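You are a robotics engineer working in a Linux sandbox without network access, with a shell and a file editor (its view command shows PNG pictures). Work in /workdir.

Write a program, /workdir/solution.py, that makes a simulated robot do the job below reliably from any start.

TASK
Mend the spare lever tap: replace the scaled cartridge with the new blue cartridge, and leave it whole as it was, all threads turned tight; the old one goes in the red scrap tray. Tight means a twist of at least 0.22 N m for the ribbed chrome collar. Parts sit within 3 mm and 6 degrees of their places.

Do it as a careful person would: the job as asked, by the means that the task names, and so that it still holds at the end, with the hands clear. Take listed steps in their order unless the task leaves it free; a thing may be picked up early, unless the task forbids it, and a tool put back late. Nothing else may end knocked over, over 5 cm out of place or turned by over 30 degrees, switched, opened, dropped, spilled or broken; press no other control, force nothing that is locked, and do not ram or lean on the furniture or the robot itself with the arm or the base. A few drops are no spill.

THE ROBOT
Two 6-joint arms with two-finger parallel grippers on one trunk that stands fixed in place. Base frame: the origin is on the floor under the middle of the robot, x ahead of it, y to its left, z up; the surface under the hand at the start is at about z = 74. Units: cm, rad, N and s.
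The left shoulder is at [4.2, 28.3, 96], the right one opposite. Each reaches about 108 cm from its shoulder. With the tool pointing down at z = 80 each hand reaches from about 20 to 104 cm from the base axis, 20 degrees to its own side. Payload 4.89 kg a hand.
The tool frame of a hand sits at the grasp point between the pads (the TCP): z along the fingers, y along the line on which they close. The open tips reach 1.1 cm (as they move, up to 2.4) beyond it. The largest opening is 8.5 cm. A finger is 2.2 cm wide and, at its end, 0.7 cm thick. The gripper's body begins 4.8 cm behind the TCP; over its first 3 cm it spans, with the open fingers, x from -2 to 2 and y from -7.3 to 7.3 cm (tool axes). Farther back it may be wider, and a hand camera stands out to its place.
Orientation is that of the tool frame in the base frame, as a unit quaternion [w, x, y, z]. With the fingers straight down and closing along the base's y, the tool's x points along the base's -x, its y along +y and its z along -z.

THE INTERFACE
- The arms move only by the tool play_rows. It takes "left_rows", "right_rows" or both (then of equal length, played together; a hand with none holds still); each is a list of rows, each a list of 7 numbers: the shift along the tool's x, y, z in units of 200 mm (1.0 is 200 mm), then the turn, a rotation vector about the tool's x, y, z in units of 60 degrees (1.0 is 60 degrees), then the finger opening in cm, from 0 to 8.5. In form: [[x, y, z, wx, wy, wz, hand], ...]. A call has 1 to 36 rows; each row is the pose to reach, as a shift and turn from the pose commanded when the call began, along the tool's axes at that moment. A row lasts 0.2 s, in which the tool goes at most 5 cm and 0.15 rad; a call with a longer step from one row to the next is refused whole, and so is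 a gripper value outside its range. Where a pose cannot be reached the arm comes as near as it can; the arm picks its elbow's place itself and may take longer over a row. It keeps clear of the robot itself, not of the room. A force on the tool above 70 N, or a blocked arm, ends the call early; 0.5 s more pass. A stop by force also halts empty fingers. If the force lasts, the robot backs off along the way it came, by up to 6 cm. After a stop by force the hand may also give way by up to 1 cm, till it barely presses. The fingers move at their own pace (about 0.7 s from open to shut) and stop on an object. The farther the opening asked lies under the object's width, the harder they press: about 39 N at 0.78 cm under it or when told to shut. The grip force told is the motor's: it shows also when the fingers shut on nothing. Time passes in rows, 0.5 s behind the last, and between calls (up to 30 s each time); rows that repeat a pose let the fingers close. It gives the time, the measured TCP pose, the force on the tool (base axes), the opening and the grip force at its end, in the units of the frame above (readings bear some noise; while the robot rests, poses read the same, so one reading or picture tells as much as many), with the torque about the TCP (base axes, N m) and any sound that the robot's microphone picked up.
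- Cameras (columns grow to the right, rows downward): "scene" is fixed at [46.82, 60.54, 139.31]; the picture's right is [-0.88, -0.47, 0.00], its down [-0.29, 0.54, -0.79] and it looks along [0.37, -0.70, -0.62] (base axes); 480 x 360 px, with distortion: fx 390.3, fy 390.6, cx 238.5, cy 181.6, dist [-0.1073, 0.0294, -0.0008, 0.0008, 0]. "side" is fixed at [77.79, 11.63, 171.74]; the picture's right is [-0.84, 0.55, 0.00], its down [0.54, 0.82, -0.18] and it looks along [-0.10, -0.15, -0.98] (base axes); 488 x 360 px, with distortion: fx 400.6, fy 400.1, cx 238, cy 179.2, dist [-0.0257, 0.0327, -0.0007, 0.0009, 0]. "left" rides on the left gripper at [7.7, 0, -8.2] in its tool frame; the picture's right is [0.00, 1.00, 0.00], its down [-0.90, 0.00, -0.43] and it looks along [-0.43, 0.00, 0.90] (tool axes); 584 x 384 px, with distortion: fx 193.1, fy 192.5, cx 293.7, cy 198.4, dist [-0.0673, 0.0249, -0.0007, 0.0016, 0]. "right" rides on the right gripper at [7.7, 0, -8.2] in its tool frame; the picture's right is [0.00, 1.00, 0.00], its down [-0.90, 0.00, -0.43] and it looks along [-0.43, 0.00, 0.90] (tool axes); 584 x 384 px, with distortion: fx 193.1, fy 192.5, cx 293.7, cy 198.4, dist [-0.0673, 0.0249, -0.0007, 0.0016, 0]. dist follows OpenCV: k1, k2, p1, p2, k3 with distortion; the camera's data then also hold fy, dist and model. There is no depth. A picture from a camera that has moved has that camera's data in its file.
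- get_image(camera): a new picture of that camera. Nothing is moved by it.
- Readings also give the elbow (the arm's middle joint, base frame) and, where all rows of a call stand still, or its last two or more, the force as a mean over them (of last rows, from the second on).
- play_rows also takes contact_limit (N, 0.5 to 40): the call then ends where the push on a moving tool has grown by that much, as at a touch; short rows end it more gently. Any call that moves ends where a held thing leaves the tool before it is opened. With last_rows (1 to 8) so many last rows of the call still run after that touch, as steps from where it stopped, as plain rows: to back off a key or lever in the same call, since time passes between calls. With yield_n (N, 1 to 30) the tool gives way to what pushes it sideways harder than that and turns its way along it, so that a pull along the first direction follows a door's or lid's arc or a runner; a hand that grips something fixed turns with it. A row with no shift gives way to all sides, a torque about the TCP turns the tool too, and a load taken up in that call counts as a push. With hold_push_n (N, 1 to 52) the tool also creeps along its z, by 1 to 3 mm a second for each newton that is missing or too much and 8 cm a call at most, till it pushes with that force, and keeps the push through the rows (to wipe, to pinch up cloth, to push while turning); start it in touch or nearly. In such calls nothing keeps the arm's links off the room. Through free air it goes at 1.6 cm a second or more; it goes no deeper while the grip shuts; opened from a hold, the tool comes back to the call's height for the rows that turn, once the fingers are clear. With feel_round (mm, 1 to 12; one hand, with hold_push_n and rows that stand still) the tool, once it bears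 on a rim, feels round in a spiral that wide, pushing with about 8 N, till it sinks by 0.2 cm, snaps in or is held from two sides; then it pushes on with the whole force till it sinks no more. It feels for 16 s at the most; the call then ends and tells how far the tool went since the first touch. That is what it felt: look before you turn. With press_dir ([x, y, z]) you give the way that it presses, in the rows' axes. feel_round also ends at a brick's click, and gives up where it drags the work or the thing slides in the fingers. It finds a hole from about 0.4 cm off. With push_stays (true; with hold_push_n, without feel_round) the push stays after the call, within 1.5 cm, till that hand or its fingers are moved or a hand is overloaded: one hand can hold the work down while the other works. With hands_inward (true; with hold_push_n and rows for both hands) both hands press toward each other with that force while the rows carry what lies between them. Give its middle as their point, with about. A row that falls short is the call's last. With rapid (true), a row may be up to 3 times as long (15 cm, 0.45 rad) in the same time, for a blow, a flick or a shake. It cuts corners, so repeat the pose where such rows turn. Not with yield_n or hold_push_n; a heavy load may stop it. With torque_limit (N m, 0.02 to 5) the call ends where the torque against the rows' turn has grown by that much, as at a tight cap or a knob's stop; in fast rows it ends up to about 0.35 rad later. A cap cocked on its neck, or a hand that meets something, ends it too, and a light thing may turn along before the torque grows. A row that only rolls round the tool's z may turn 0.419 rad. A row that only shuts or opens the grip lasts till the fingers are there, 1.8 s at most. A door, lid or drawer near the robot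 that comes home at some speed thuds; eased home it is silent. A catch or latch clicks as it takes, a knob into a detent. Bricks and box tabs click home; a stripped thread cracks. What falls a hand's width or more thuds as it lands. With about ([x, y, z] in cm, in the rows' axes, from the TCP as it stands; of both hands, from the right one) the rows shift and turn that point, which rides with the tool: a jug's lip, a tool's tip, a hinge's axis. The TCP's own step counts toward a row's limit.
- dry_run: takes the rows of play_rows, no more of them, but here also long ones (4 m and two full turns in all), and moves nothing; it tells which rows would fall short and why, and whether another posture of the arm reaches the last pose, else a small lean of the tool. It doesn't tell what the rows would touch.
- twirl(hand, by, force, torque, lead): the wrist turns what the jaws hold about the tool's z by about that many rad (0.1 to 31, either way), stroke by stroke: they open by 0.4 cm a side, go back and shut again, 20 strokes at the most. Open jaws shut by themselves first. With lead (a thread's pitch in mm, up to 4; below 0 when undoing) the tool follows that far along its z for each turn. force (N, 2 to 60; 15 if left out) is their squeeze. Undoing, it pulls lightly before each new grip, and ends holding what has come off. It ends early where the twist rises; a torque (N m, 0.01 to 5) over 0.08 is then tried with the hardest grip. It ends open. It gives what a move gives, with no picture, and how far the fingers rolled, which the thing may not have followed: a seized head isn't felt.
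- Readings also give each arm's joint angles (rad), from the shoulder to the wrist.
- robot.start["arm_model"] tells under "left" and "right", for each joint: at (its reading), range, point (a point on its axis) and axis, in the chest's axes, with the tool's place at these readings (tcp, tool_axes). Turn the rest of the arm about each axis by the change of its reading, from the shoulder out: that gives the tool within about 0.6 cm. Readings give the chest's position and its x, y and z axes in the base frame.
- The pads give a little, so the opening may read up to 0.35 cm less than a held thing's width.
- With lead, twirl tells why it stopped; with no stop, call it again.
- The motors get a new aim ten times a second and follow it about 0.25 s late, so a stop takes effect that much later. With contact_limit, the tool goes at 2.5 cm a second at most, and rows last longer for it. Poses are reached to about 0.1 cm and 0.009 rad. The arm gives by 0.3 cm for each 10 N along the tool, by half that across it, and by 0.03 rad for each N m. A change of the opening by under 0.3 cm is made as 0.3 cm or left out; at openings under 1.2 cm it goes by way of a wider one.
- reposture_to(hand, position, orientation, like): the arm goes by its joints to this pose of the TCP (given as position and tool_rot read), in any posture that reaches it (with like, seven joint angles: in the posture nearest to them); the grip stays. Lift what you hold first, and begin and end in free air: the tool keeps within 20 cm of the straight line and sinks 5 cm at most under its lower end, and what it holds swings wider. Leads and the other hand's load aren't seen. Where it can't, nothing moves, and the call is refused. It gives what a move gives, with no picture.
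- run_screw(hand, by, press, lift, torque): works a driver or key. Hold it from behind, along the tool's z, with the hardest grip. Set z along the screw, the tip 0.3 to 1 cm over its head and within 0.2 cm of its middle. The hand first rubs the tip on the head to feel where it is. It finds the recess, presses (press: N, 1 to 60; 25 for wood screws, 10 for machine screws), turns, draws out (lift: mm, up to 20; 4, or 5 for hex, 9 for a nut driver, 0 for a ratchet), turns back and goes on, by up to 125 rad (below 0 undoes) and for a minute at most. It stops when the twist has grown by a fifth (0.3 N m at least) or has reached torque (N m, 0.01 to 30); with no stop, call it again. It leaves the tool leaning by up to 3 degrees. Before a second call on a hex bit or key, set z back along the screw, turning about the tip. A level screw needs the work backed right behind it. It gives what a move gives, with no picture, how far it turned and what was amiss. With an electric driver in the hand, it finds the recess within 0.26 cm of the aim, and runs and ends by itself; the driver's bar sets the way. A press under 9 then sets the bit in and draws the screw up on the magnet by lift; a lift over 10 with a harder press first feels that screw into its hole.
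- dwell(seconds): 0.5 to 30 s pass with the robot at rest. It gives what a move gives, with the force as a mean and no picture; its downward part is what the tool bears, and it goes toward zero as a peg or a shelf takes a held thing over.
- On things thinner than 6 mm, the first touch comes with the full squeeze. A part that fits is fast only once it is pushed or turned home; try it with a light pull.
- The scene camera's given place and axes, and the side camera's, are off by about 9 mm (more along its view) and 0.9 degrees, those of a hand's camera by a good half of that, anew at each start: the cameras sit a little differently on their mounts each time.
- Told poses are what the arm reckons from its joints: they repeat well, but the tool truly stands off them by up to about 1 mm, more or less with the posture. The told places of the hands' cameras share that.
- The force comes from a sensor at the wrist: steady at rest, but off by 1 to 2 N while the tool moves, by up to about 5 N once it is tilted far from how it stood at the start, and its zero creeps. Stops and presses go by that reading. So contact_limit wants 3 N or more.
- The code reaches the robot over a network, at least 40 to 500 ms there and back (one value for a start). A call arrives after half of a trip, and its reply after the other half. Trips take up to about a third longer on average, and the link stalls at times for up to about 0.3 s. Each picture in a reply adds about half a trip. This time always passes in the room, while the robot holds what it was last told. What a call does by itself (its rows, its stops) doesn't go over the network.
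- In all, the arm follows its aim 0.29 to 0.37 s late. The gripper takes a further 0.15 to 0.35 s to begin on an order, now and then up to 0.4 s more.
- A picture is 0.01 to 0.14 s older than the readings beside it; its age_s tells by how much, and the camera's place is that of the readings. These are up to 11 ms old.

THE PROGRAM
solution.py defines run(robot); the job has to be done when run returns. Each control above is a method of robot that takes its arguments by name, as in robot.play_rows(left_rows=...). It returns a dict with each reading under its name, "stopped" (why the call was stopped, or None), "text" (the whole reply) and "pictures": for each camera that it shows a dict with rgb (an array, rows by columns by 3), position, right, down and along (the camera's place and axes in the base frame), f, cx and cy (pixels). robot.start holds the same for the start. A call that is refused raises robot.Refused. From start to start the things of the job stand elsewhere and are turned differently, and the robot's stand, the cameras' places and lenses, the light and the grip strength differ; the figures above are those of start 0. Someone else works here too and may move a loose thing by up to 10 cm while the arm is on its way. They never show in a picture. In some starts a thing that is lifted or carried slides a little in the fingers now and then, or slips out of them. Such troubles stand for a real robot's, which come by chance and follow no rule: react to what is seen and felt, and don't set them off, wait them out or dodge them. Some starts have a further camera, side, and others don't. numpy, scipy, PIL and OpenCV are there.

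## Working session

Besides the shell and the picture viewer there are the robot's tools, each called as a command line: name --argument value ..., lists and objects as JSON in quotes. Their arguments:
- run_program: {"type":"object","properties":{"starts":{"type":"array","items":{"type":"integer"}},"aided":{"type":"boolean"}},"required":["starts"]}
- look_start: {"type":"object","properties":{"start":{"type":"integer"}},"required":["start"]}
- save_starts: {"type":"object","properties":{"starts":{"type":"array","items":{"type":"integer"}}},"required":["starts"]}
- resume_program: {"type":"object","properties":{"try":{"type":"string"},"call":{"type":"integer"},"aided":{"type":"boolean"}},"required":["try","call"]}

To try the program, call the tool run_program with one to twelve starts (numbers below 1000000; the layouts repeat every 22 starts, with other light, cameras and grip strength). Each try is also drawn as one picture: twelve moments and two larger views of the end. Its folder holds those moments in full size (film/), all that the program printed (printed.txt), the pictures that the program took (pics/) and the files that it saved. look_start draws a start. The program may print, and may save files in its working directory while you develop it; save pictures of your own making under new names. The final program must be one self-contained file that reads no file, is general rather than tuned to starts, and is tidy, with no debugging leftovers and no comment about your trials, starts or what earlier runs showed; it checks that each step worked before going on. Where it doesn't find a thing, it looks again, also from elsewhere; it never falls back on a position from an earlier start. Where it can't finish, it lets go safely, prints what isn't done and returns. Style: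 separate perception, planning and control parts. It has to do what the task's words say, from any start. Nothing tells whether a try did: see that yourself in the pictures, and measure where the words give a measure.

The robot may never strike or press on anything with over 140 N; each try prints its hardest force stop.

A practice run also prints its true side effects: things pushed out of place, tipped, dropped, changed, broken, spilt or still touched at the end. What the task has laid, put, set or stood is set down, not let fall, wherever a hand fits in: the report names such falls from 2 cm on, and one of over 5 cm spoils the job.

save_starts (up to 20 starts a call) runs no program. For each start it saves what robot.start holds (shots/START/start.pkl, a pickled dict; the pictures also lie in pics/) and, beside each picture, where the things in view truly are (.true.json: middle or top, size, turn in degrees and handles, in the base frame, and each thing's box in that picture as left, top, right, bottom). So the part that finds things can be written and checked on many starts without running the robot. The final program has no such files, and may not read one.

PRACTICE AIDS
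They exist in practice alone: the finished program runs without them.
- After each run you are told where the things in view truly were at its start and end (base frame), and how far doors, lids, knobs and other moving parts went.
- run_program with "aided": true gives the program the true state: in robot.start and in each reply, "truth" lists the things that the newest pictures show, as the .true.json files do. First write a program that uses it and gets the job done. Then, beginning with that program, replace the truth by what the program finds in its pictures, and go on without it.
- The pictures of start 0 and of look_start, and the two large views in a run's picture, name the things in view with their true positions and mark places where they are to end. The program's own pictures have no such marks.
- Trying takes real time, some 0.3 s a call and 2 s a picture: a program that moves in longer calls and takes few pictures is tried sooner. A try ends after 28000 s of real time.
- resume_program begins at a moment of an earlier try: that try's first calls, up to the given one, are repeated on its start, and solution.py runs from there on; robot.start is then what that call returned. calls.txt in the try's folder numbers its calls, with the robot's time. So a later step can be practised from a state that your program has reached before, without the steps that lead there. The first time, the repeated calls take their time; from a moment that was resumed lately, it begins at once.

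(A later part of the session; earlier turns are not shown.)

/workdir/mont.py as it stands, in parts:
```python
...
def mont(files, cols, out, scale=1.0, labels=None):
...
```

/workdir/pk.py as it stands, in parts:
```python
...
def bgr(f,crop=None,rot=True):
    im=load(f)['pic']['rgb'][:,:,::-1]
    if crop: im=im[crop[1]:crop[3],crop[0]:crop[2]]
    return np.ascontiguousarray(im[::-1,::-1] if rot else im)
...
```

```bash
cd /workdir && ls && wc -l src/* && cat src/a_head.py src/a_parts.py
```

```text
devlib.py
ex1.py
ex2.py
ex3.py
ex4.py
ex5.py
ex6.py
ex7.py
ex8.py
ex9.py
mk.sh
mkp.sh
mont.py
pics
pk.py
runs
shots
solution.py
src
start0
v
  109 src/a_head.py
   26 src/a_parts.py
  226 src/c_plan.py
  123 src/d_control.py
   13 src/exw.py
  191 src/proto.py
  688 total
"""Replace the cartridge of the spare lever tap.

Units are cm, rad, N and N m. Poses are 4 x 4 matrices. The frames of the tap and
of its parts have z up the tap's axis, x toward the spout and y toward the blue dot.
"""
import itertools

import cv2
import numpy as np
from scipy import ndimage
from scipy.optimize import least_squares
from scipy.spatial.transform import Rotation

rad = np.radians
UP = np.array([0.0, 0.0, 1.0])


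class Trouble(Exception):
    """A step did not work."""


# ============================================================================
# Geometry
# ============================================================================

def pose(position=(0, 0, 0), rotvec=(0, 0, 0)):
    T = np.eye(4)
    T[:3, :3] = Rotation.from_rotvec(rotvec).as_matrix()
    T[:3, 3] = position
    return T


def shift(x=0.0, y=0.0, z=0.0):
    T = np.eye(4)
    T[:3, 3] = x, y, z
    return T


def turn(x=0.0, y=0.0, z=0.0):
    return pose(rotvec=(x, y, z))


def raised(T, height):
    return shift(z=height) @ T


def placed(T, position):
    T = T.copy()
    T[:3, 3] = position
    return T


def inverse(T):
    return np.linalg.inv(T)


def apply(T, points):
    return np.asarray(points, float) @ T[:3, :3].T + T[:3, 3]


def unit(v):
    return v / np.linalg.norm(v, axis=-1, keepdims=True)


def wrap(angle):
    return (angle + np.pi) % (2 * np.pi) - np.pi


def rotvec_of(T):
    return Rotation.from_matrix(T[:3, :3]).as_rotvec()


def tilt_of(T):
    """Angle between a frame's z and the vertical."""
    return float(np.arccos(np.clip(T[2, 2], -1, 1)))


def lean_of(axis):
    """Rotation vector that takes the vertical to `axis` by the shortest way."""
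    normal = np.cross(UP, axis)
    size = np.linalg.norm(normal)
    return normal / size * np.arctan2(size, axis[2]) if size > 1e-9 else np.array([np.pi * (axis[2] < 0), 0, 0])


def yaw_of(T):
    """Heading of a frame's x once the frame is stood upright."""
    x = Rotation.from_rotvec(-lean_of(T[:3, 2])).apply(T[:3, 0])
    return float(np.arctan2(x[1], x[0]))


def gap(A, B):
    """Distance and angle between two poses."""
    D = inverse(A) @ B
    return float(np.linalg.norm(D[:3, 3])), float(np.linalg.norm(rotvec_of(D)))


FLIP = turn(x=np.pi)


def tool_pose(position, yaw, lean=(0, 0, 0)):
    """Fingers down with the hand's camera toward `yaw`, then leaned by a rotation vector."""
    return pose(position, lean) @ turn(z=yaw) @ FLIP


def finger_reach(opening):
    """How far the finger tips stand beyond the TCP."""
    return 1.1 + np.sqrt(5.715 ** 2 - (opening / 2 - 0.55) ** 2) - np.sqrt(5.715 ** 2 - 3.7 ** 2)


# ============================================================================
# The things of the job, as the leaflet shows them
# ============================================================================

TABLE_Z = 74.0
BOARD_THICKNESS = 1.1

# In the tap's frame, whose origin is on the board's face.
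BOARD_LOW, BOARD_HIGH = np.array([-15.5, -31.0]), np.array([11.5, 31.0])
PLATE = (-5.0, -6.5, 0.0), (8.0, 6.5, 1.2)
SPOUT = (0.0, -1.5, 3.5), (11.0, 1.5, 8.0)
BODY = 2.5, 0.0, 8.5
LEAFLET_FOOT = pose((-17.5, 0, -1.1), (0, rad(-25), 0))
LEAFLET = (-1.5, -25.0, 0.0), (0.0, 25.0, 30.5)
TRAY_HALF, TRAY_RIM, TRAY_FLOOR = (4.85, 5.85), 2.2, 0.4
RING = 2.4, 0.0, 1.1

# Round sections of the parts (radius, bottom, top), and the heights at which they sit in the tap.
CARTRIDGE = [(1.75, 0.0, 3.4), (1.4, 3.4, 4.6), (0.6, 4.6, 6.4)]
SECTIONS = {"old cartridge": CARTRIDGE, "new cartridge": CARTRIDGE,
            "collar": [(2.5, 0.0, 2.8)], "lever": [(2.1, 0.0, 2.5)]}
HANDLE_HALF, HANDLE_END = 0.95, 8.8
SEAT = {"old cartridge": 6.3, "new cartridge": 6.3, "collar": 7.6, "lever": 11.05}
THREAD_PITCH = 0.15
```

```bash
cd /workdir && cat src/c_plan.py src/d_control.py
```

```text
# ============================================================================
# Planning
# ============================================================================

class Kinematics:
    """Reach and link positions of one arm, from the robot's own arm model."""

    def __init__(self, start, side):
        model = start["arm_model"][side]
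        points = np.array(model["point"]) + start["chest position"]
        across = unit(np.array(model["axis"][1]))
        outward = unit(np.array(model["axis"][5]))
        tcp = np.array(model["tcp"]) + start["chest position"]
        tool_z = unit(np.array(model["tool_axes"][2]))

        def in_plane(v):
            return float(np.linalg.norm(v - across * (v @ across)))

        self.shoulder = points[0]
        self.upper = in_plane(points[3] - points[1])
        self.fore = in_plane(points[4] - points[3])
        self.offset = float((points[5] - points[0]) @ across)
        self.wrist = abs(float((points[6] - points[5]) @ outward))
        self.hand = float((tcp - points[5]) @ tool_z)
        self.roll_limit = model["range"][6][1] - 0.08

    def solve(self, poses):
        """Spare reach, wrist roll, heading of the arm and its joints' places for an array of poses."""
        poses = np.asarray(poses).reshape(-1, 4, 4)
        x, z = poses[:, :3, 0], poses[:, :3, 2]
        outer = poses[:, :3, 3] - self.hand * z
        d = outer - self.shoulder
        radius = np.maximum(np.hypot(d[:, 0], d[:, 1]), abs(self.offset) + 1)
        heading = np.arctan2(d[:, 1], d[:, 0]) - np.arcsin(self.offset / radius)
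        ahead = np.stack([np.cos(heading), np.sin(heading), 0 * heading], 1)
        across = np.cross(UP, ahead)
        link = np.cross(z, across)
        regular = np.linalg.norm(link, axis=1)
        link = unit(link)
        inner = outer - self.wrist * link
        end = inner - self.offset * across
        r, h = np.sum((end - self.shoulder) * ahead, 1), end[:, 2] - self.shoulder[2]
        span = np.hypot(r, h)
        cosine = (self.upper ** 2 + span ** 2 - self.fore ** 2) / (2 * self.upper * span)
        rise = np.arctan2(h, r) + np.arccos(np.clip(cosine, -1, 1))
        elbow = self.shoulder + self.upper * (np.cos(rise)[:, None] * ahead + np.sin(rise)[:, None] * UP)
        roll = np.arctan2(np.sum(np.cross(-link, x) * z, 1), np.sum(-link * x, 1))
        spare = np.minimum(self.upper + self.fore - span, span - 28)
        spare = np.where((np.abs(roll) < self.roll_limit) & (regular > 0.4), spare, -10)
        return dict(spare=spare, roll=roll, heading=heading, outer=outer, inner=inner, end=end, elbow=elbow)

    def spare(self, poses):
        return float(self.solve(poses)["spare"].min())

    def heading(self, position):
        return float(self.solve(tool_pose(position, 0))["heading"][0])

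    def rolled(self, position, roll, tilt=0.0):
        """Pose with the given wrist roll, the fingers leaning away from the shoulder by `tilt`."""
        heading = self.heading(position)
        lean = -tilt * np.array([-np.sin(heading), np.cos(heading), 0])
        return tool_pose(position, heading + np.pi - roll, lean)

    def between(self, A, B, step, angle):
        """Poses from A (left out) to B that turn the way the wrist can."""
        leans, yaws = [], []
        for T, state in zip((A, B), self.solve([A, B])["heading"]):
            upright = T @ FLIP
            leans.append(lean_of(upright[:3, 2]))
            yaws.append(state + np.pi + wrap(yaw_of(upright) - state - np.pi))
        distance, swing = gap(A, B)
        if swing < 0.5 and abs(yaws[1] - yaws[0]) > 5.5 and self.solve([A, B])["roll"].prod() > 0:
            yaws[1] = yaws[0] + wrap(yaws[1] - yaws[0])
        swing = np.linalg.norm(leans[1] - leans[0]) + abs(yaws[1] - yaws[0])
        count = int(max(1, np.ceil(distance / step), np.ceil(swing / angle)))
        s = np.arange(1, count + 1)[:, None] / count
        rotation = (Rotation.from_rotvec(leans[0] + s * (leans[1] - leans[0]))
                    * Rotation.from_rotvec((yaws[0] + s * (yaws[1] - yaws[0])) * UP))
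        poses = np.tile(np.eye(4), (count, 1, 1))
        poses[:, :3, :3] = rotation.as_matrix() @ FLIP[:3, :3]
        poses[:, :3, 3] = A[:3, 3] + s * (B[:3, 3] - A[:3, 3])
        return list(poses)


def hand_spheres(opening):
    """Spheres (x, y, z, radius) that cover the gripper and its camera, in the tool frame."""
    half, tip = opening / 2, finger_reach(opening)
    spheres = [(7.7, 0, -8.2, 2.4), (5.0, 0, -10.5, 2.0), (-4.8, 0, -10.0, 2.4), (-4.8, 0, -12.5, 2.4),
               (0, 0, -7.0, 2.4), (0, 0, -10.0, 4.2), (0, 0, -14.0, 4.5), (0, 0, -19.0, 5.0)]
    for side in (-1, 1):
        for x in (-0.7, 0.7):
            spheres += [(x, side * (half + 0.35), tip - 0.4, 0.45), (x, side * (half + 0.5), tip - 1.5, 0.6),
                        (x, side * (half + 0.8), tip - 2.8, 0.85)]
        spheres += [(0, side * (half + 1.3), tip - 4.6, 1.6), (0, side * (half + 1.6), tip - 6.6, 1.8),
                    (0, side * 3.5, -7.0, 2.2)]
    return np.array(spheres, float)


class Solid:
    """A box or an upright cylinder that is in the way."""

    def __init__(self, T, low, high, is_round=False):
        self.frame = inverse(T)
        self.middle = (np.array(low, float) + high) / 2
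        self.half = (np.array(high, float) - low) / 2
        self.is_round = is_round

    def distance(self, points):
        p = np.abs(apply(self.frame, points) - self.middle)
        if self.is_round:
            q = np.stack([np.hypot(p[..., 0], p[..., 1]) - self.half[0], p[..., 2] - self.half[2]], -1)
        else:
            q = p - self.half
        return np.linalg.norm(np.maximum(q, 0), axis=-1) + np.minimum(q.max(-1), 0)


def drum(T, radius, low, high):
    return Solid(T, (-radius, -radius, low), (radius, radius, high), True)


def part_solids(name, T):
    solids = [drum(T, *section) for section in SECTIONS[name]]
    if name == "lever":
        solids.append(Solid(T, (0, -HANDLE_HALF, 1.5), (HANDLE_END, HANDLE_HALF, 3.1)))
    return solids


def part_spheres(name):
    """Spheres that roughly fill a part, in its own frame."""
    spheres = []
    for radius, low, high in SECTIONS[name]:
        size = min(0.6, radius)
        for z in (low + size, high - size):
            spheres += [((radius - size) * np.cos(a), (radius - size) * np.sin(a), z, size)
                        for a in np.arange(8) * np.pi / 4]
    if name == "lever":
        spheres += [(x, 0, 2.4, 0.9) for x in (3.0, 4.7, 6.4, 8.0)]
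    return np.array(spheres)


class World:
    """What is known of the bench: the tap's frame, the tray and where each part is."""

    def __init__(self):
        self.tap = None
        self.tray = None
        self.ring = None
        self.parts = {}

    def solids(self, without=()):
        solids = {"table": [Solid(shift(z=TABLE_Z), (-200, -200, -50), (200, 200, 0))]}
        if self.tap is not None:
            solids["table"].append(Solid(self.tap, (*BOARD_LOW, -2), (*BOARD_HIGH, 0)))
            solids["tap"] = [Solid(self.tap, *PLATE), Solid(self.tap, *SPOUT), drum(self.tap, *BODY)]
            solids["leaflet"] = [Solid(self.tap @ LEAFLET_FOOT, *LEAFLET)]
        if self.tray is not None:
            x, y = TRAY_HALF
            solids["tray"] = [Solid(self.tray, (sx * x - 0.2, -y, 0), (sx * x + 0.2, y, TRAY_RIM)) for sx in (-1, 1)]
            solids["tray"] += [Solid(self.tray, (-x, sy * y - 0.2, 0), (x, sy * y + 0.2, TRAY_RIM)) for sy in (-1, 1)]
        if self.ring is not None:
            solids["ring"] = [drum(self.ring, *RING)]
        for name, T in self.parts.items():
            solids[name] = part_solids(name, T)
        return [solid for name, group in solids.items() if name not in without for solid in group]

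    def floor(self, position):
        """Height of the board or the table under a point."""
        local = apply(inverse(self.tap), position)[:2]
        on_board = np.all(local > BOARD_LOW) and np.all(local < BOARD_HIGH)
        return self.tap[2, 3] - (0 if on_board else BOARD_THICKNESS)


class Planner:
    """Finds poses and ways for one arm that are within reach and clear of the bench."""

    SPARE = 0.25

    def __init__(self, kinematics, world):
        self.kin = kinematics
        self.world = world

    def room(self, poses, opening, load=None, without=()):
        """Least distance of the arm, the hand and its load from the things, for each pose."""
        poses = np.asarray(poses).reshape(-1, 4, 4)
        spheres = hand_spheres(opening)
        if load is not None:
            name, held = load
            inside = part_spheres(name)
            spheres = np.vstack([spheres, np.column_stack([apply(held, inside[:, :3]), inside[:, 3]])])
        centres = np.einsum("nij,kj->nki", poses[:, :3, :3], spheres[:, :3]) + poses[:, None, :3, 3]
        state = self.kin.solve(poses)
        links = [state["outer"], state["inner"]]
        links += [state["end"] + s * (state["elbow"] - state["end"]) for s in (0, 0.2, 0.4, 0.6, 0.8)]
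        centres = np.concatenate([centres, np.stack(links, 1)], 1)
        radii = np.concatenate([spheres[:, 3], np.full(len(links), 6.5)])
        return np.min([(solid.distance(centres) - radii).min(1) for solid in self.world.solids(without)], 0)

    def fits(self, poses, opening, load=None, without=(), margin=0.2):
        return self.kin.spare(poses) > self.SPARE and self.room(poses, opening, load, without).min() > margin

    def way(self, start, goal, opening, load=None):
        """Corner poses of a clear way from one free pose to another, or None."""
        ends = self.room([start, goal], opening, load)
        margin = min(1.2, ends.min() - 0.15)
        low = max(start[2, 3], goal[2, 3])
        options = [[start, goal]]
        for height, back in itertools.product((0, 2, 4, 6, 9, 12, 16), (0, 4, 9, 15)):
            corners = []
            for T in (start, goal):
                heading = self.kin.heading(T[:3, 3])
                corners.append(placed(T, (T[0, 3] - back * np.cos(heading), T[1, 3] - back * np.sin(heading),
                                          low + height)))
            options.append([start, *corners, goal])
        for corners in options:
            poses = [T for A, B in zip(corners, corners[1:]) for T in self.kin.between(A, B, 1.0, 0.12)]
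            state = self.kin.solve([start] + poses)
            if state["spare"][1:].min() < min(self.SPARE, state["spare"][0]) - 0.1:
                continue
            if np.abs(np.diff(state["roll"])).max() > 1:
                continue
            travelled = np.linalg.norm(np.array(poses)[:, None, :3, 3] - [start[:3, 3], goal[:3, 3]], axis=2).min(1)
            if np.all(self.room(poses, opening, load) > np.minimum(margin + 0.25 * travelled, 1.2)):
                return corners[1:]
        return None


# ============================================================================
# Control
# ============================================================================

class Arm:
    """Moves one arm to absolute poses and keeps its latest readings."""

    GIVE = np.array([0.015, 0.015, 0.03])

    def __init__(self, robot, side):
        self.robot = robot
        self.side = side
        self.kin = Kinematics(robot.start, side)
        self.zero = np.zeros(3)
        self.zero_torque = np.zeros(3)
        self.read(robot.start)
        self.aim = self.pose.copy()
        self.opening = min(8.5, self.width)

    def read(self, reply):
        w, x, y, z = reply[self.side + "_tool_rot"]
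        self.pose = pose(reply[self.side + "_position"], Rotation.from_quat([x, y, z, w]).as_rotvec())
        self.width = reply[self.side + "_width"]
        self.raw_force = np.array(reply[self.side + "_ft_force"])
        self.raw_torque = np.array(reply[self.side + "_wrist_torque"])
        self.stopped = reply["stopped"]
        return reply

    @property
    def position(self):
        return self.pose[:3, 3].copy()

    @property
    def force(self):
        return self.raw_force - self.zero

    @property
    def torque(self):
        return self.raw_torque - self.zero_torque

    def settle(self, seconds=0.6):
        self.read(self.robot.dwell(seconds=seconds))

    def tare(self):
        """Take the wrist sensor's zero; the hand must touch nothing."""
        self.settle(1.0)
        self.zero, self.zero_torque = self.raw_force.copy(), self.raw_torque.copy()

    def resync(self):
        """Work out the commanded pose from the reached one and the load on the tool."""
        load = self.pose[:3, :3].T @ self.force
        self.aim = self.pose @ shift(*(-self.GIVE * load * (np.linalg.norm(load) > 2.5)))

    def play(self, poses, **options):
        """Go through the poses, one a row; returns False where the call was stopped."""
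        for first in range(0, len(poses), 36):
            chunk = poses[first:first + 36]
            rows = []
            for T in chunk:
                D = inverse(self.aim) @ T
                rows.append([*map(float, D[:3, 3] / 20), *map(float, rotvec_of(D) / rad(60)), float(self.opening)])
            self.read(self.robot.play_rows(**{self.side + "_rows": rows}, **options))
            self.aim = chunk[-1].copy()
            if self.stopped or "hold_push_n" in options:
                self.resync()
                return not self.stopped
        return True

    def line(self, goal, step=2.0, angle=0.13, rest=1, **options):
        return self.play(self.kin.between(self.aim, goal, step, angle) + [goal] * rest, **options)

    def glide(self, corners, step=3.0, exact=False):
        """Move through free air, and make sure of the arrival."""
        goal = corners[-1]
        poses = [T for A, B in zip([self.aim] + corners, corners) if max(gap(A, B)) > 1e-6
                 for T in self.kin.between(A, B, step, 0.13)]
        arrived = self.play(poses + [goal])
        for _ in range(3):
            distance, angle = gap(self.pose, goal)
            if not arrived or distance > 1.5 or angle > 0.1:
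                self.aim = self.pose.copy()
                raise Trouble(f"the {self.side} hand did not get to {goal[:3, 3].round(1)}")
            if distance < (0.08 if exact else 0.2) and angle < (0.008 if exact else 0.015):
                return
            self.aim = self.pose.copy()
            arrived = self.line(goal)

    def roll(self, angle, rise=0.0, step=0.35, **options):
        """Turn about the tool's z (positive is clockwise from above) while rising."""
        count = int(np.ceil(abs(angle) / step))
        poses = [self.aim @ pose((0, 0, -rise * k / count), (0, 0, angle * k / count)) for k in range(1, count + 1)]
        return self.play(poses + poses[-1:], **options)

    def touch(self, goal, limit=5.0, step=0.25):
        """Move toward the goal until something is met; returns True if it was."""
        return not self.line(goal, step=step, rest=0, contact_limit=limit)

    def press(self, force, rows=8, **options):
        """Push straight down with the given force."""
        down = [float(v) for v in -self.aim[2, :3]]
        self.play([self.aim] * rows, hold_push_n=force, press_dir=down, **options)

    def fingers(self, opening):
        self.opening = opening
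        self.play([self.aim] * 2)
        for _ in range(3):
            before = self.width
            if abs(before - opening) < 0.2:
                break
            self.settle(0.5)
            if abs(self.width - before) < 0.05:
                break

    def twirl(self, angle, **options):
        reply = self.read(self.robot.twirl(hand=self.side, by=angle, **options))
        self.aim = self.pose.copy()
        self.opening = min(8.5, self.width)
        return reply

    def picture(self):
        return self.robot.get_image(camera=self.side)["pictures"][self.side]
```

```bash
cd /workdir && cat src/proto.py; cat mont.py pk.py mkp.sh
```

```text
import pickle, time
NAMES={'lever':'chrome tap lever','collar':'ribbed chrome collar','old cartridge':'scaled cartridge','new cartridge':'new blue cartridge','tap':'spare lever tap','tray':'scrap tray'}
np.set_printoptions(suppress=True,precision=2)
class P:
    def __init__(s,robot):
        s.robot=robot; s.T={}; s.n=0
        s.upd(robot.start)
    def upd(s,r):
        for t in r.get('truth',[]): s.T[t['name']]=t
        return r
    def snap(s,tag,cam=None):
        a=s.arm
        r=s.upd(s.robot.get_image(camera=cam or a.side))
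        s.n+=1
        pic=dict(r['pictures'][cam or a.side])
        pickle.dump(dict(pic=pic,pose=a.pose,w=a.width,truth=dict(s.T),side=a.side),open('%02d_%s.pkl'%(s.n,tag),'wb'))
    def tp(s,name):
        t=s.T[NAMES[name]]; c=np.array(t['centre']); R=turn(z=rad(t['yaw']-90))
        if name=='lever': return placed(R,c)@shift(-3.35,0,-1.55)
        if name=='collar': return placed(R,c)@shift(0,0,-1.4)
        return placed(R@turn(y=rad(t['tilt'])),c)@shift(0,0,-3.05)
    def st(s,name):
        t=s.T.get(NAMES[name]); return t and (t['centre'],t['yaw'],t['tilt'])
    def log(s,tag,name=None):
        a=s.arm; print(tag,a.position,'w',a.width,'F',a.force,'Tz %.2f'%a.torque[2],'STOP' if a.stopped else '',s.st(name) if name else '')
    def go(s,goal,exact=False):
        w=s.pl.way(s.arm.aim,goal,max(s.arm.width,0.5),s.load)
        if w is None: raise Trouble('no way to %s from %s'%(goal[:3,3],s.arm.aim[:3,3]))
        s.arm.glide(w,step=2.0 if s.load else 3.0,exact=exact)
    def take(s,name):
        s.load=(name,inverse(s.arm.pose)@s.w.parts.pop(name))
    def check(s,tag):
        name,held=s.load
        s.snap(tag); D=inverse(s.arm.pose@held)@s.tp(name)
        c=np.array([3.35,0,1.55]) if name=='lever' else np.array([0,0,1.4 if name=='collar' else 3.05])
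        d=apply(s.tp(name),c)-apply(s.arm.pose@held,c)
        if np.linalg.norm(d)>0.2 or abs(s.T[NAMES[name]]['tilt']-np.degrees(tilt_of(s.arm.pose@held)))>2: print('EVENT slide',tag,d,s.st(name),'w',s.arm.width)
        if s.arm.width<1 or np.linalg.norm(d)>3:
            for k in range(2):
                s.snap('lost','scene')
            print('EVENT drop',tag,s.st(name),s.stop); raise Trouble('dropped')
        return d
    def setdown(s,goal):
        name,held=s.load; a=s.arm
        s.go(raised(goal,2)); s.check('before_set'); a.tare()
        a.touch(raised(goal,-0.4),4); s.log('set',name)
        s.w.parts[name]=a.pose@held; s.load=None
        a.fingers(a.width+2); a.line(raised(a.aim,4 if name!='old cartridge' else 5)); s.snap('set_'+name[:3]); print('  now',s.st(name))
    def pull(s,name,h):
        a=s.arm; fs=[]
        if name=='lever': a.line(raised(a.aim,h),step=1.5); s.log('pulled','lever'); return
        a.line(raised(a.aim,1.25),step=0.4); s.log('pull',name)
        a.line(raised(a.aim,h-1.25),step=0.5)
    def spot(s,name):
        best=None; w=s.w
        G=inverse(s.load[1])
        for u in np.arange(-9,9.1,3):
            for v in np.arange(-27,27.1,3):
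              for yaw in ((0,np.pi/2,-np.pi/2) if name=='lever' else (0,)):
                T=w.tap@pose((u,v,0),(0,0,yaw))
                if name=='lever':
                    e=apply(pose((u,v,0),(0,0,yaw)),[8.8,0,0])
                    if e[0]>10.5 or abs(e[1])>30: continue
                g=T@G
                if s.arm.kin.spare([g,raised(g,9)])<1: continue
                if abs(u)<6 and abs(v+19)<7: continue
                sp=part_spheres(name); pts=apply(T,sp[:,:3])
                r=min(min((q.distance(pts)-sp[:,3]).min() for q in w.solids(('table',))), s.pl.room([g],7.0,None,('table',))[0])
                sc=min(r,5)-0.05*np.hypot(u,v)-0.3*abs(yaw)
                if best is None or sc>best[0]: best=(sc,g,u,v,yaw,r)
        print('spot',name,best[2:]); return best[1]
    def pick(s,name,G,opening):
        a=s.arm
        for k in range(3):
            T=s.tp(name); s.w.parts[name]=T; g=G(T)
            a.fingers(8.5); s.go(g@shift(z=-6)); s.snap('pre_'+name[:3])
            if gap(T,s.tp(name))[0]>0.3 or gap(T,s.tp(name))[1]>0.1: print('EVENT moved far',name,T[:3,3],s.st(name)); continue
            a.fingers(opening); a.tare(); a.touch(g,6,0.5); s.snap('at_'+name[:3])
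            if gap(T,s.tp(name))[0]>0.3 or gap(T,s.tp(name))[1]>0.1: print('EVENT moved near',name,T[:3,3],s.st(name)); a.line(g@shift(z=-6)); continue
            a.fingers(0); s.snap('grip_'+name[:3]); s.w.parts[name]=s.tp(name); s.take(name); s.log('grip',name)
            a.line(raised(a.aim,2),step=0.5); s.check('lifted_'+name[:3]); return
    def do(s):
        robot=s.robot; w=s.w=World(); s.load=None
        c=s.T['ribbed chrome collar']; w.tap=pose((*c['centre'][:2],75.1),(0,0,rad(c['yaw']-90))); tap=w.tap
        w.tray=tap@shift(0,-19,0); w.ring=tap@shift(2,14.5,0)
        for n in ('lever','collar','old cartridge'): w.parts[n]=tap@shift(z=SEAT[n])
        w.parts['new cartridge']=s.tp('new cartridge')
        arms={k:Arm(robot,k) for k in ('left','right')}
        ax=tap[:3,3]
        def sc(k):
            kin=arms[k].kin; return min(kin.spare(kin.rolled(ax+[0,0,19],0)),1.5)+(0.5 if (k=='right')==(tap[1,1]<0) else 0)
        side=max(arms,key=sc); a=s.arm=arms[side]; o=arms['left' if side=='right' else 'right']; kin=a.kin
        s.pl=Planner(kin,w); print('side',side,[sc(k) for k in arms])
        sg=1 if o.side=='left' else -1
        o.glide([placed(o.aim,(o.position[0],o.position[1],max(110,o.position[2]))),tool_pose((45,sg*45,112),np.pi)])
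        s.go(kin.rolled((58,-sg*8,112),0,rad(20))); s.snap('survey'); s.snap('survey_scene','scene')
        yaw=yaw_of(tap); 
        for k,(roll,tilt,dx,h) in enumerate([(0,0,-3,22),(0,0,-2,17.5),(0,rad(20),0,18),(rad(50),0,-1,17.5),(rad(-50),0,-1,17.5),(rad(140),0,-1,17.5)]):
            hd=kin.heading(ax); T=kin.rolled(ax+[dx*np.cos(hd),dx*np.sin(hd),h],0,tilt)
            T=T@turn(z=roll+wrap(yaw_of(T@FLIP)-np.pi))
            try: s.go(T); s.snap('cal')
            except Trouble as e: print('cal',k,e)
        gy=0 if abs(wrap(yaw-np.pi))<1 else np.pi
        def axial(T,h,y=gy): return T@shift(z=h)@turn(z=y)@FLIP
        # lever
        g=axial(w.parts['lever'],2.45); s.go(raised(g,4),True); a.fingers(6.5); a.tare(); a.touch(g,6,0.5); a.fingers(0); s.snap('grip_lever_tap'); s.log('grip','lever'); s.take('lever')
        s.pull('lever',3.0); s.check('off_lever'); s.setdown(s.spot('lever'))
        # collar
        a.fingers(7); g=kin.rolled(ax+[0,0,SEAT['collar']+2.4],2.7); s.go(raised(axial(w.parts['collar'],2.4),5)); s.snap('collar_tap'); s.go(raised(g,5),True); a.tare(); a.touch(g,6,0.5); a.fingers(0); s.log('grip','collar')
        turned=0
        for k,ang in enumerate([5.4,5.4,5.4,2.0,0.6,0.6,0.6,0.6]):
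            a.roll(-ang,ang/2/np.pi*THREAD_PITCH,step=0.41); turned+=ang
            if turned>16:
                z=a.position[2]; a.line(raised(a.aim,0.25),rest=1); s.log('test %.2f'%(turned/2/np.pi),'collar')
                if a.position[2]-z>0.15 and a.force[2]>-3: break
                a.line(raised(a.aim,-0.25),rest=0)
            if k<3: a.fingers(6.2); a.roll(ang,step=0.41); a.fingers(0)
        else: raise Trouble('collar stuck')
        s.snap('free_col'); w.parts['collar']=s.tp('collar'); s.take('collar')
        a.line(raised(a.aim,5.5),step=0.7); s.check('off_collar')
        a.glide([kin.rolled(a.position,0)]); s.setdown(s.spot('collar'))
        # old
        best=None
        for tilt in (0,5,10,15,20,25,30):
            g=kin.rolled(ax+[0,0,SEAT['old cartridge']+4.75+1.1*np.sin(rad(tilt))],0,rad(tilt))
            hd=kin.heading(ax); tray=s.tp_tray()
            d=apply(w.tray,[0,0,0]); d[:2]-=1.5*np.array([np.cos(hd),np.sin(hd)])
            g2=placed(g,d+[0,0,TRAY_FLOOR+0.3+g[2,3]-75.1-SEAT['old cartridge']])
            if kin.spare([g2,raised(g2,6)])>0.5: break
        print('old tilt',tilt)
        a.fingers(5.5); s.go(raised(g,5),True); s.snap('old_tap'); a.tare(); a.touch(g,6,0.5); a.fingers(0); s.snap('grip_old'); s.log('grip','old cartridge'); s.take('old cartridge')
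        s.pull('old cartridge',3.8); s.check('off_old'); s.setdown(g2); s.tp_tray()
        # new
        def G(T):
            best=None
            for tilt in (0,5,10,15,20,25,30,35):
                g=kin.rolled(apply(T,[0,0,3.7]),0,rad(tilt)); held=inverse(g)@T
                ins=placed(turn(z=yaw_of(T)),ax+[0,0,9.5])@inverse(held)
                if s.pl.fits([g,g@shift(z=-6),raised(g,2)],5.5,None,('new cartridge',)) and kin.spare([ins,raised(ins,1)])>0.4: print('new tilt',tilt); return g
            raise Trouble('no grasp')
        s.pick('new cartridge',G,5.5); held=s.load[1]; y=yaw_of(a.pose@held)
        ins=placed(turn(z=y),ax+[0,0,10.0])@inverse(held); s.go(ins,True); d=s.check('over_new'); 
        a.line(shift(-d[0],-d[1],0)@a.aim); a.tare()
        a.touch(raised(a.aim,-2.5),4); s.log('touch','new cartridge')
        a.line(placed(a.aim,(*a.aim[:2,3],ins[2,3]-2.3-d[2])),step=0.2,rest=2); s.snap('half_new'); s.log('half','new cartridge')
        s.load=None; a.fingers(5.5); a.line(raised(a.aim,5)); s.snap('half_new2'); print(' now',s.st('new cartridge'))
        T=s.tp('new cartridge'); w.parts['new cartridge']=T; err=wrap(yaw_of(T)-yaw)
        g=kin.rolled(ax+[0,0,T[2,3]-75.1+4.75],-err/2); s.go(raised(g,4),True); a.tare(); a.touch(g,6,0.5); a.fingers(0)
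        a.roll(err,step=0.1); s.snap('turned_new'); s.log('turned','new cartridge')
        a.press(28,12); s.snap('home_new'); s.log('home','new cartridge'); a.line(raised(a.pose,0)); a.fingers(5.5); a.line(raised(a.aim,5)); s.snap('home_new2'); print(' now',s.st('new cartridge'))
        w.parts['new cartridge']=tap@shift(z=SEAT['new cartridge'])
        # collar on
        s.pick('collar',lambda T: kin.rolled(apply(T,[0,0,2.4]),0),7)
        s.go(kin.rolled(ax+[0,0,16.5],0),True); d=s.check('over_col'); a.line(shift(*(ax-s.tp('collar')[:3,3])[:2],0)@a.aim); a.tare()
        a.touch(raised(a.aim,-7),4,0.4); s.snap('on_col'); s.log('touch','collar'); s.load=None
        a.press(5,4); a.roll(1.0,-0.025,step=0.1); s.log('start','collar')
        a.fingers(6.2); a.glide([kin.rolled(ax+[0,0,a.aim[2,3]-75.1],-2.7)]);
        for k in range(3):
            a.fingers(0); a.roll(5.0,-5/2/np.pi*THREAD_PITCH,step=0.41,torque_limit=0.2); s.log('stroke','collar'); a.fingers(6.2); a.roll(-5,step=0.41)
        r=a.twirl(25,force=30,lead=1.5,torque=0.4); s.snap('tight'); s.log(r['text'].split('\n')[-2:][0][:5]+str(r['stopped']),'collar')
        a.fingers(0); tz=[]
        for k in range(4):
            a.roll(0.008); tz.append(round(a.torque[2],2))
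            if tz[-1]>0.45: break
        print('tight',tz); a.aim=a.pose.copy(); a.fingers(7); a.line(raised(a.aim,5)); w.parts['collar']=tap@shift(z=SEAT['collar']); s.snap('tight2'); print(' now',s.st('collar'),s.st('new cartridge'),s.st('tap'))
        # lever on
        s.pick('lever',lambda T: axial(T,2.45),6.5)
        g=axial(tap@shift(z=SEAT['lever']),2.45); s.go(raised(g,3),True); d=s.check('over_lev')
        L=s.tp('lever'); a.line(shift(*(ax-L[:3,3])[:2],0)@a.aim@turn(z=wrap(yaw_of(L)-yaw_of(s.tp('new cartridge'))))); a.tare()
        a.touch(raised(a.aim,-3.2),4); s.log('touch','lever'); s.snap('on_lev')
        for f in (10,20,30,40):
            a.press(f,8); s.log('press','lever')
        a.line(a.pose); a.line(raised(a.aim,0.15),rest=2); s.log('pull','lever'); a.line(raised(a.aim,-0.15))
        s.load=None; a.fingers(6.5); a.line(raised(a.aim,5)); s.snap('end')
    def tp_tray(s):
        t=s.T['scrap tray']; T=pose((*t['top'][:2],75.1),(0,0,rad(t['yaw']-90)))
        if gap(T,s.w.tray)[0]>0.3: print('EVENT tray moved',t)
        s.w.tray=T
def run(robot):
    p=P(robot); old=robot.play_rows; p.stop=None
    def pr(**k):
        r=old(**k); p.upd(r)
        x=[l for l in r['text'].split('\n') if not l.startswith(('left_','right_','chest','time','right joints','left joints','stopped in row','mean'))]
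        if x: print('   text',x)
        if r['stopped'] and 'force on the tool changed' not in r['stopped']: print('   stop',r['stopped'],r['time']); p.stop=r['stopped']
        return r
    class W:
        def __getattr__(s,k): return pr if k=='play_rows' else getattr(robot,k)
    p.robot=W()
    try: p.do()
    except Trouble as e: print('TROUBLE',e)
import sys, cv2, numpy as np
def mont(files, cols, out, scale=1.0, labels=None):
    ims=[cv2.imread(f) if isinstance(f,str) else f for f in files]
    ims=[cv2.resize(i,None,fx=scale,fy=scale,interpolation=cv2.INTER_CUBIC if scale>1 else cv2.INTER_AREA) for i in ims]
    h=max(i.shape[0] for i in ims); w=max(i.shape[1] for i in ims)
    rows=(len(ims)+cols-1)//cols
    M=np.zeros((rows*h,cols*w,3),np.uint8)
    for k,i in enumerate(ims):
        r,c=divmod(k,cols); M[r*h:r*h+i.shape[0],c*w:c*w+i.shape[1]]=i
        cv2.putText(M,str(labels[k] if labels else k),(c*w+3,r*h+14),0,0.5,(0,255,255),1)
    cv2.imwrite(out,M)
if __name__=='__main__':
    mont(sys.argv[4:],int(sys.argv[2]),sys.argv[1],float(sys.argv[3]))
import pickle, sys, cv2, numpy as np
from mont import mont
def load(f): return pickle.load(open(f,'rb'))
def bgr(f,crop=None,rot=True):
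    im=load(f)['pic']['rgb'][:,:,::-1]
    if crop: im=im[crop[1]:crop[3],crop[0]:crop[2]]
    return np.ascontiguousarray(im[::-1,::-1] if rot else im)
def gam(im,g=0.7): return (255*(im/255.)**g).astype(np.uint8)
cat src/a_head.py src/a_parts.py src/c_plan.py src/d_control.py src/proto.py > solution.py
```

```bash
cd /workdir && ls runs/018_start1 runs/018_start1/* | head -100; ls shots/0 shots/0/pics; cat shots/0/pics/*right*.json
```

```text
runs/018_start1/01_survey.pkl
runs/018_start1/02_survey_scene.pkl
runs/018_start1/03_cal.pkl
runs/018_start1/04_cal.pkl
runs/018_start1/05_cal.pkl
runs/018_start1/06_cal.pkl
runs/018_start1/07_cal.pkl
runs/018_start1/08_cal.pkl
runs/018_start1/09_grip_lever_tap.pkl
runs/018_start1/10_off_lever.pkl
runs/018_start1/11_before_set.pkl
runs/018_start1/12_set_lev.pkl
runs/018_start1/13_collar_tap.pkl
runs/018_start1/14_free_col.pkl
runs/018_start1/15_off_collar.pkl
runs/018_start1/16_before_set.pkl
runs/018_start1/17_set_col.pkl
runs/018_start1/18_old_tap.pkl
runs/018_start1/19_grip_old.pkl
runs/018_start1/20_off_old.pkl
runs/018_start1/21_before_set.pkl
runs/018_start1/22_set_old.pkl
runs/018_start1/23_pre_new.pkl
runs/018_start1/24_at_new.pkl
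runs/018_start1/25_grip_new.pkl
runs/018_start1/26_lifted_new.pkl
runs/018_start1/27_over_new.pkl
runs/018_start1/28_half_new.pkl
runs/018_start1/29_half_new2.pkl
runs/018_start1/30_turned_new.pkl
runs/018_start1/31_home_new.pkl
runs/018_start1/32_home_new2.pkl
runs/018_start1/33_pre_col.pkl
runs/018_start1/34_at_col.pkl
runs/018_start1/35_grip_col.pkl
runs/018_start1/36_lifted_col.pkl
runs/018_start1/37_over_col.pkl
runs/018_start1/38_on_col.pkl
runs/018_start1/39_tight.pkl
runs/018_start1/40_tight2.pkl
runs/018_start1/41_pre_lev.pkl
runs/018_start1/42_at_lev.pkl
runs/018_start1/43_grip_lev.pkl
runs/018_start1/44_lifted_lev.pkl
runs/018_start1/45_over_lev.pkl
runs/018_start1/46_on_lev.pkl
runs/018_start1/47_end.pkl
runs/018_start1/calls.txt
runs/018_start1/film.png
runs/018_start1/printed.txt
runs/018_start1/solution.py

runs/018_start1:
01_survey.pkl
02_survey_scene.pkl
03_cal.pkl
04_cal.pkl
05_cal.pkl
06_cal.pkl
07_cal.pkl
08_cal.pkl
09_grip_lever_tap.pkl
10_off_lever.pkl
11_before_set.pkl
12_set_lev.pkl
13_collar_tap.pkl
14_free_col.pkl
15_off_collar.pkl
16_before_set.pkl
17_set_col.pkl
18_old_tap.pkl
19_grip_old.pkl
20_off_old.pkl
21_before_set.pkl
22_set_old.pkl
23_pre_new.pkl
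24_at_new.pkl
25_grip_new.pkl
26_lifted_new.pkl
27_over_new.pkl
28_half_new.pkl
29_half_new2.pkl
30_turned_new.pkl
31_home_new.pkl
32_home_new2.pkl
33_pre_col.pkl
34_at_col.pkl
35_grip_col.pkl
36_lifted_col.pkl
37_over_col.pkl
38_on_col.pkl
39_tight.pkl
40_tight2.pkl
41_pre_lev.pkl
42_at_lev.pkl
43_grip_lev.pkl
44_lifted_lev.pkl
45_over_lev.pkl
46_on_lev.pkl
47_end.pkl
shots/0:
pics
start.pkl

shots/0/pics:
000_left.json
000_left.png
000_left.true.json
000_right.json
000_right.png
000_right.true.json
000_scene.json
000_scene.png
000_scene.true.json
000_side.json
000_side.png
000_side.true.json
{"position": [45.46, -17.69, 112.95], "right": [0.0009, 1.0, 0.0016], "down": [0.9031, -0.0015, 0.4295], "along": [0.4295, 0.0012, -0.9031], "f": 193.1, "cx": 293.7, "cy": 198.4, "fy": 192.5, "dist": [-0.0673, 0.0249, -0.0007, 0.0016, 0], "model": "radial", "age_s": 0.017}{"time_s": 0.0, "things": [{"name": "new blue cartridge", "centre": [78.9, -18.8, 78.3], "size": [3.5, 3.4, 6.7], "yaw": -91.0, "tilt": 8, "foot_top_z": [74.8, 81.9], "box": [280, 247, 295, 271]}, {"name": "ribbed chrome collar", "centre": [76.5, 1.0, 84.1], "size": [5.0, 5.0, 2.8], "yaw": -90.0, "tilt": 0, "foot_top_z": [82.7, 85.5]}, {"name": "chrome tap lever", "centre": [73.2, 1.0, 87.7], "size": [4.2, 10.9, 3.1], "yaw": -90.0, "tilt": 0, "foot_top_z": [86.2, 89.2], "box": [400, 254, 412, 267]}, {"name": "scrap tray", "top": [76.5, 20.0, 75.5], "size": [11.4, 9.4], "yaw": -90.0}, {"name": "red scrap tray", "centre": [76.5, 20.0, 76.2], "size": [12.0, 10.0, 2.2], "yaw": -90.0, "tilt": 0, "foot_top_z": [75.1, 77.3], "box": [417, 227, 481, 264]}, {"name": "spare lever tap", "centre": [73.5, 1.0, 79.3], "size": [13.0, 15.9, 8.5], "yaw": -90.0, "tilt": 0, "foot_top_z": [75.1, 83.6], "box": [340, 215, 404, 263]}, {"name":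 "lever tap work board", "centre": [78.5, 1.0, 75.1], "size": [62.0, 27.0, 2.2], "yaw": -90.0, "tilt": 0, "foot_top_z": [74.0, 76.2], "box": [237, 200, 512, 287]}]}
```

View /workdir/start0/pics/000_scene.png

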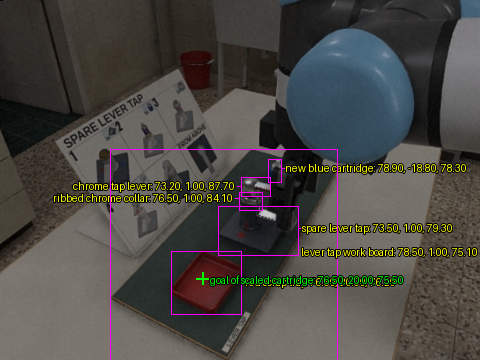

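```bash
cd /workdir && cat > t1.py <<'E'
from pk import *
import glob
S=[0,1,2,3,4,5,6,7,8,9,10,16]
mont([bgr(glob.glob(f'runs/018_start{s}/01_*.pkl')[0]) for s in S],3,'v/a.png',1.0,S)
mont([bgr(f) for f in sorted(glob.glob('runs/018_start1/0[3-8]_*.pkl'))]+[bgr(f) for f in sorted(glob.glob('runs/018_start3/0[3-8]_*.pkl'))],3,'v/b.png',1.0)
E
python t1.py
```

```text
(no output)
```

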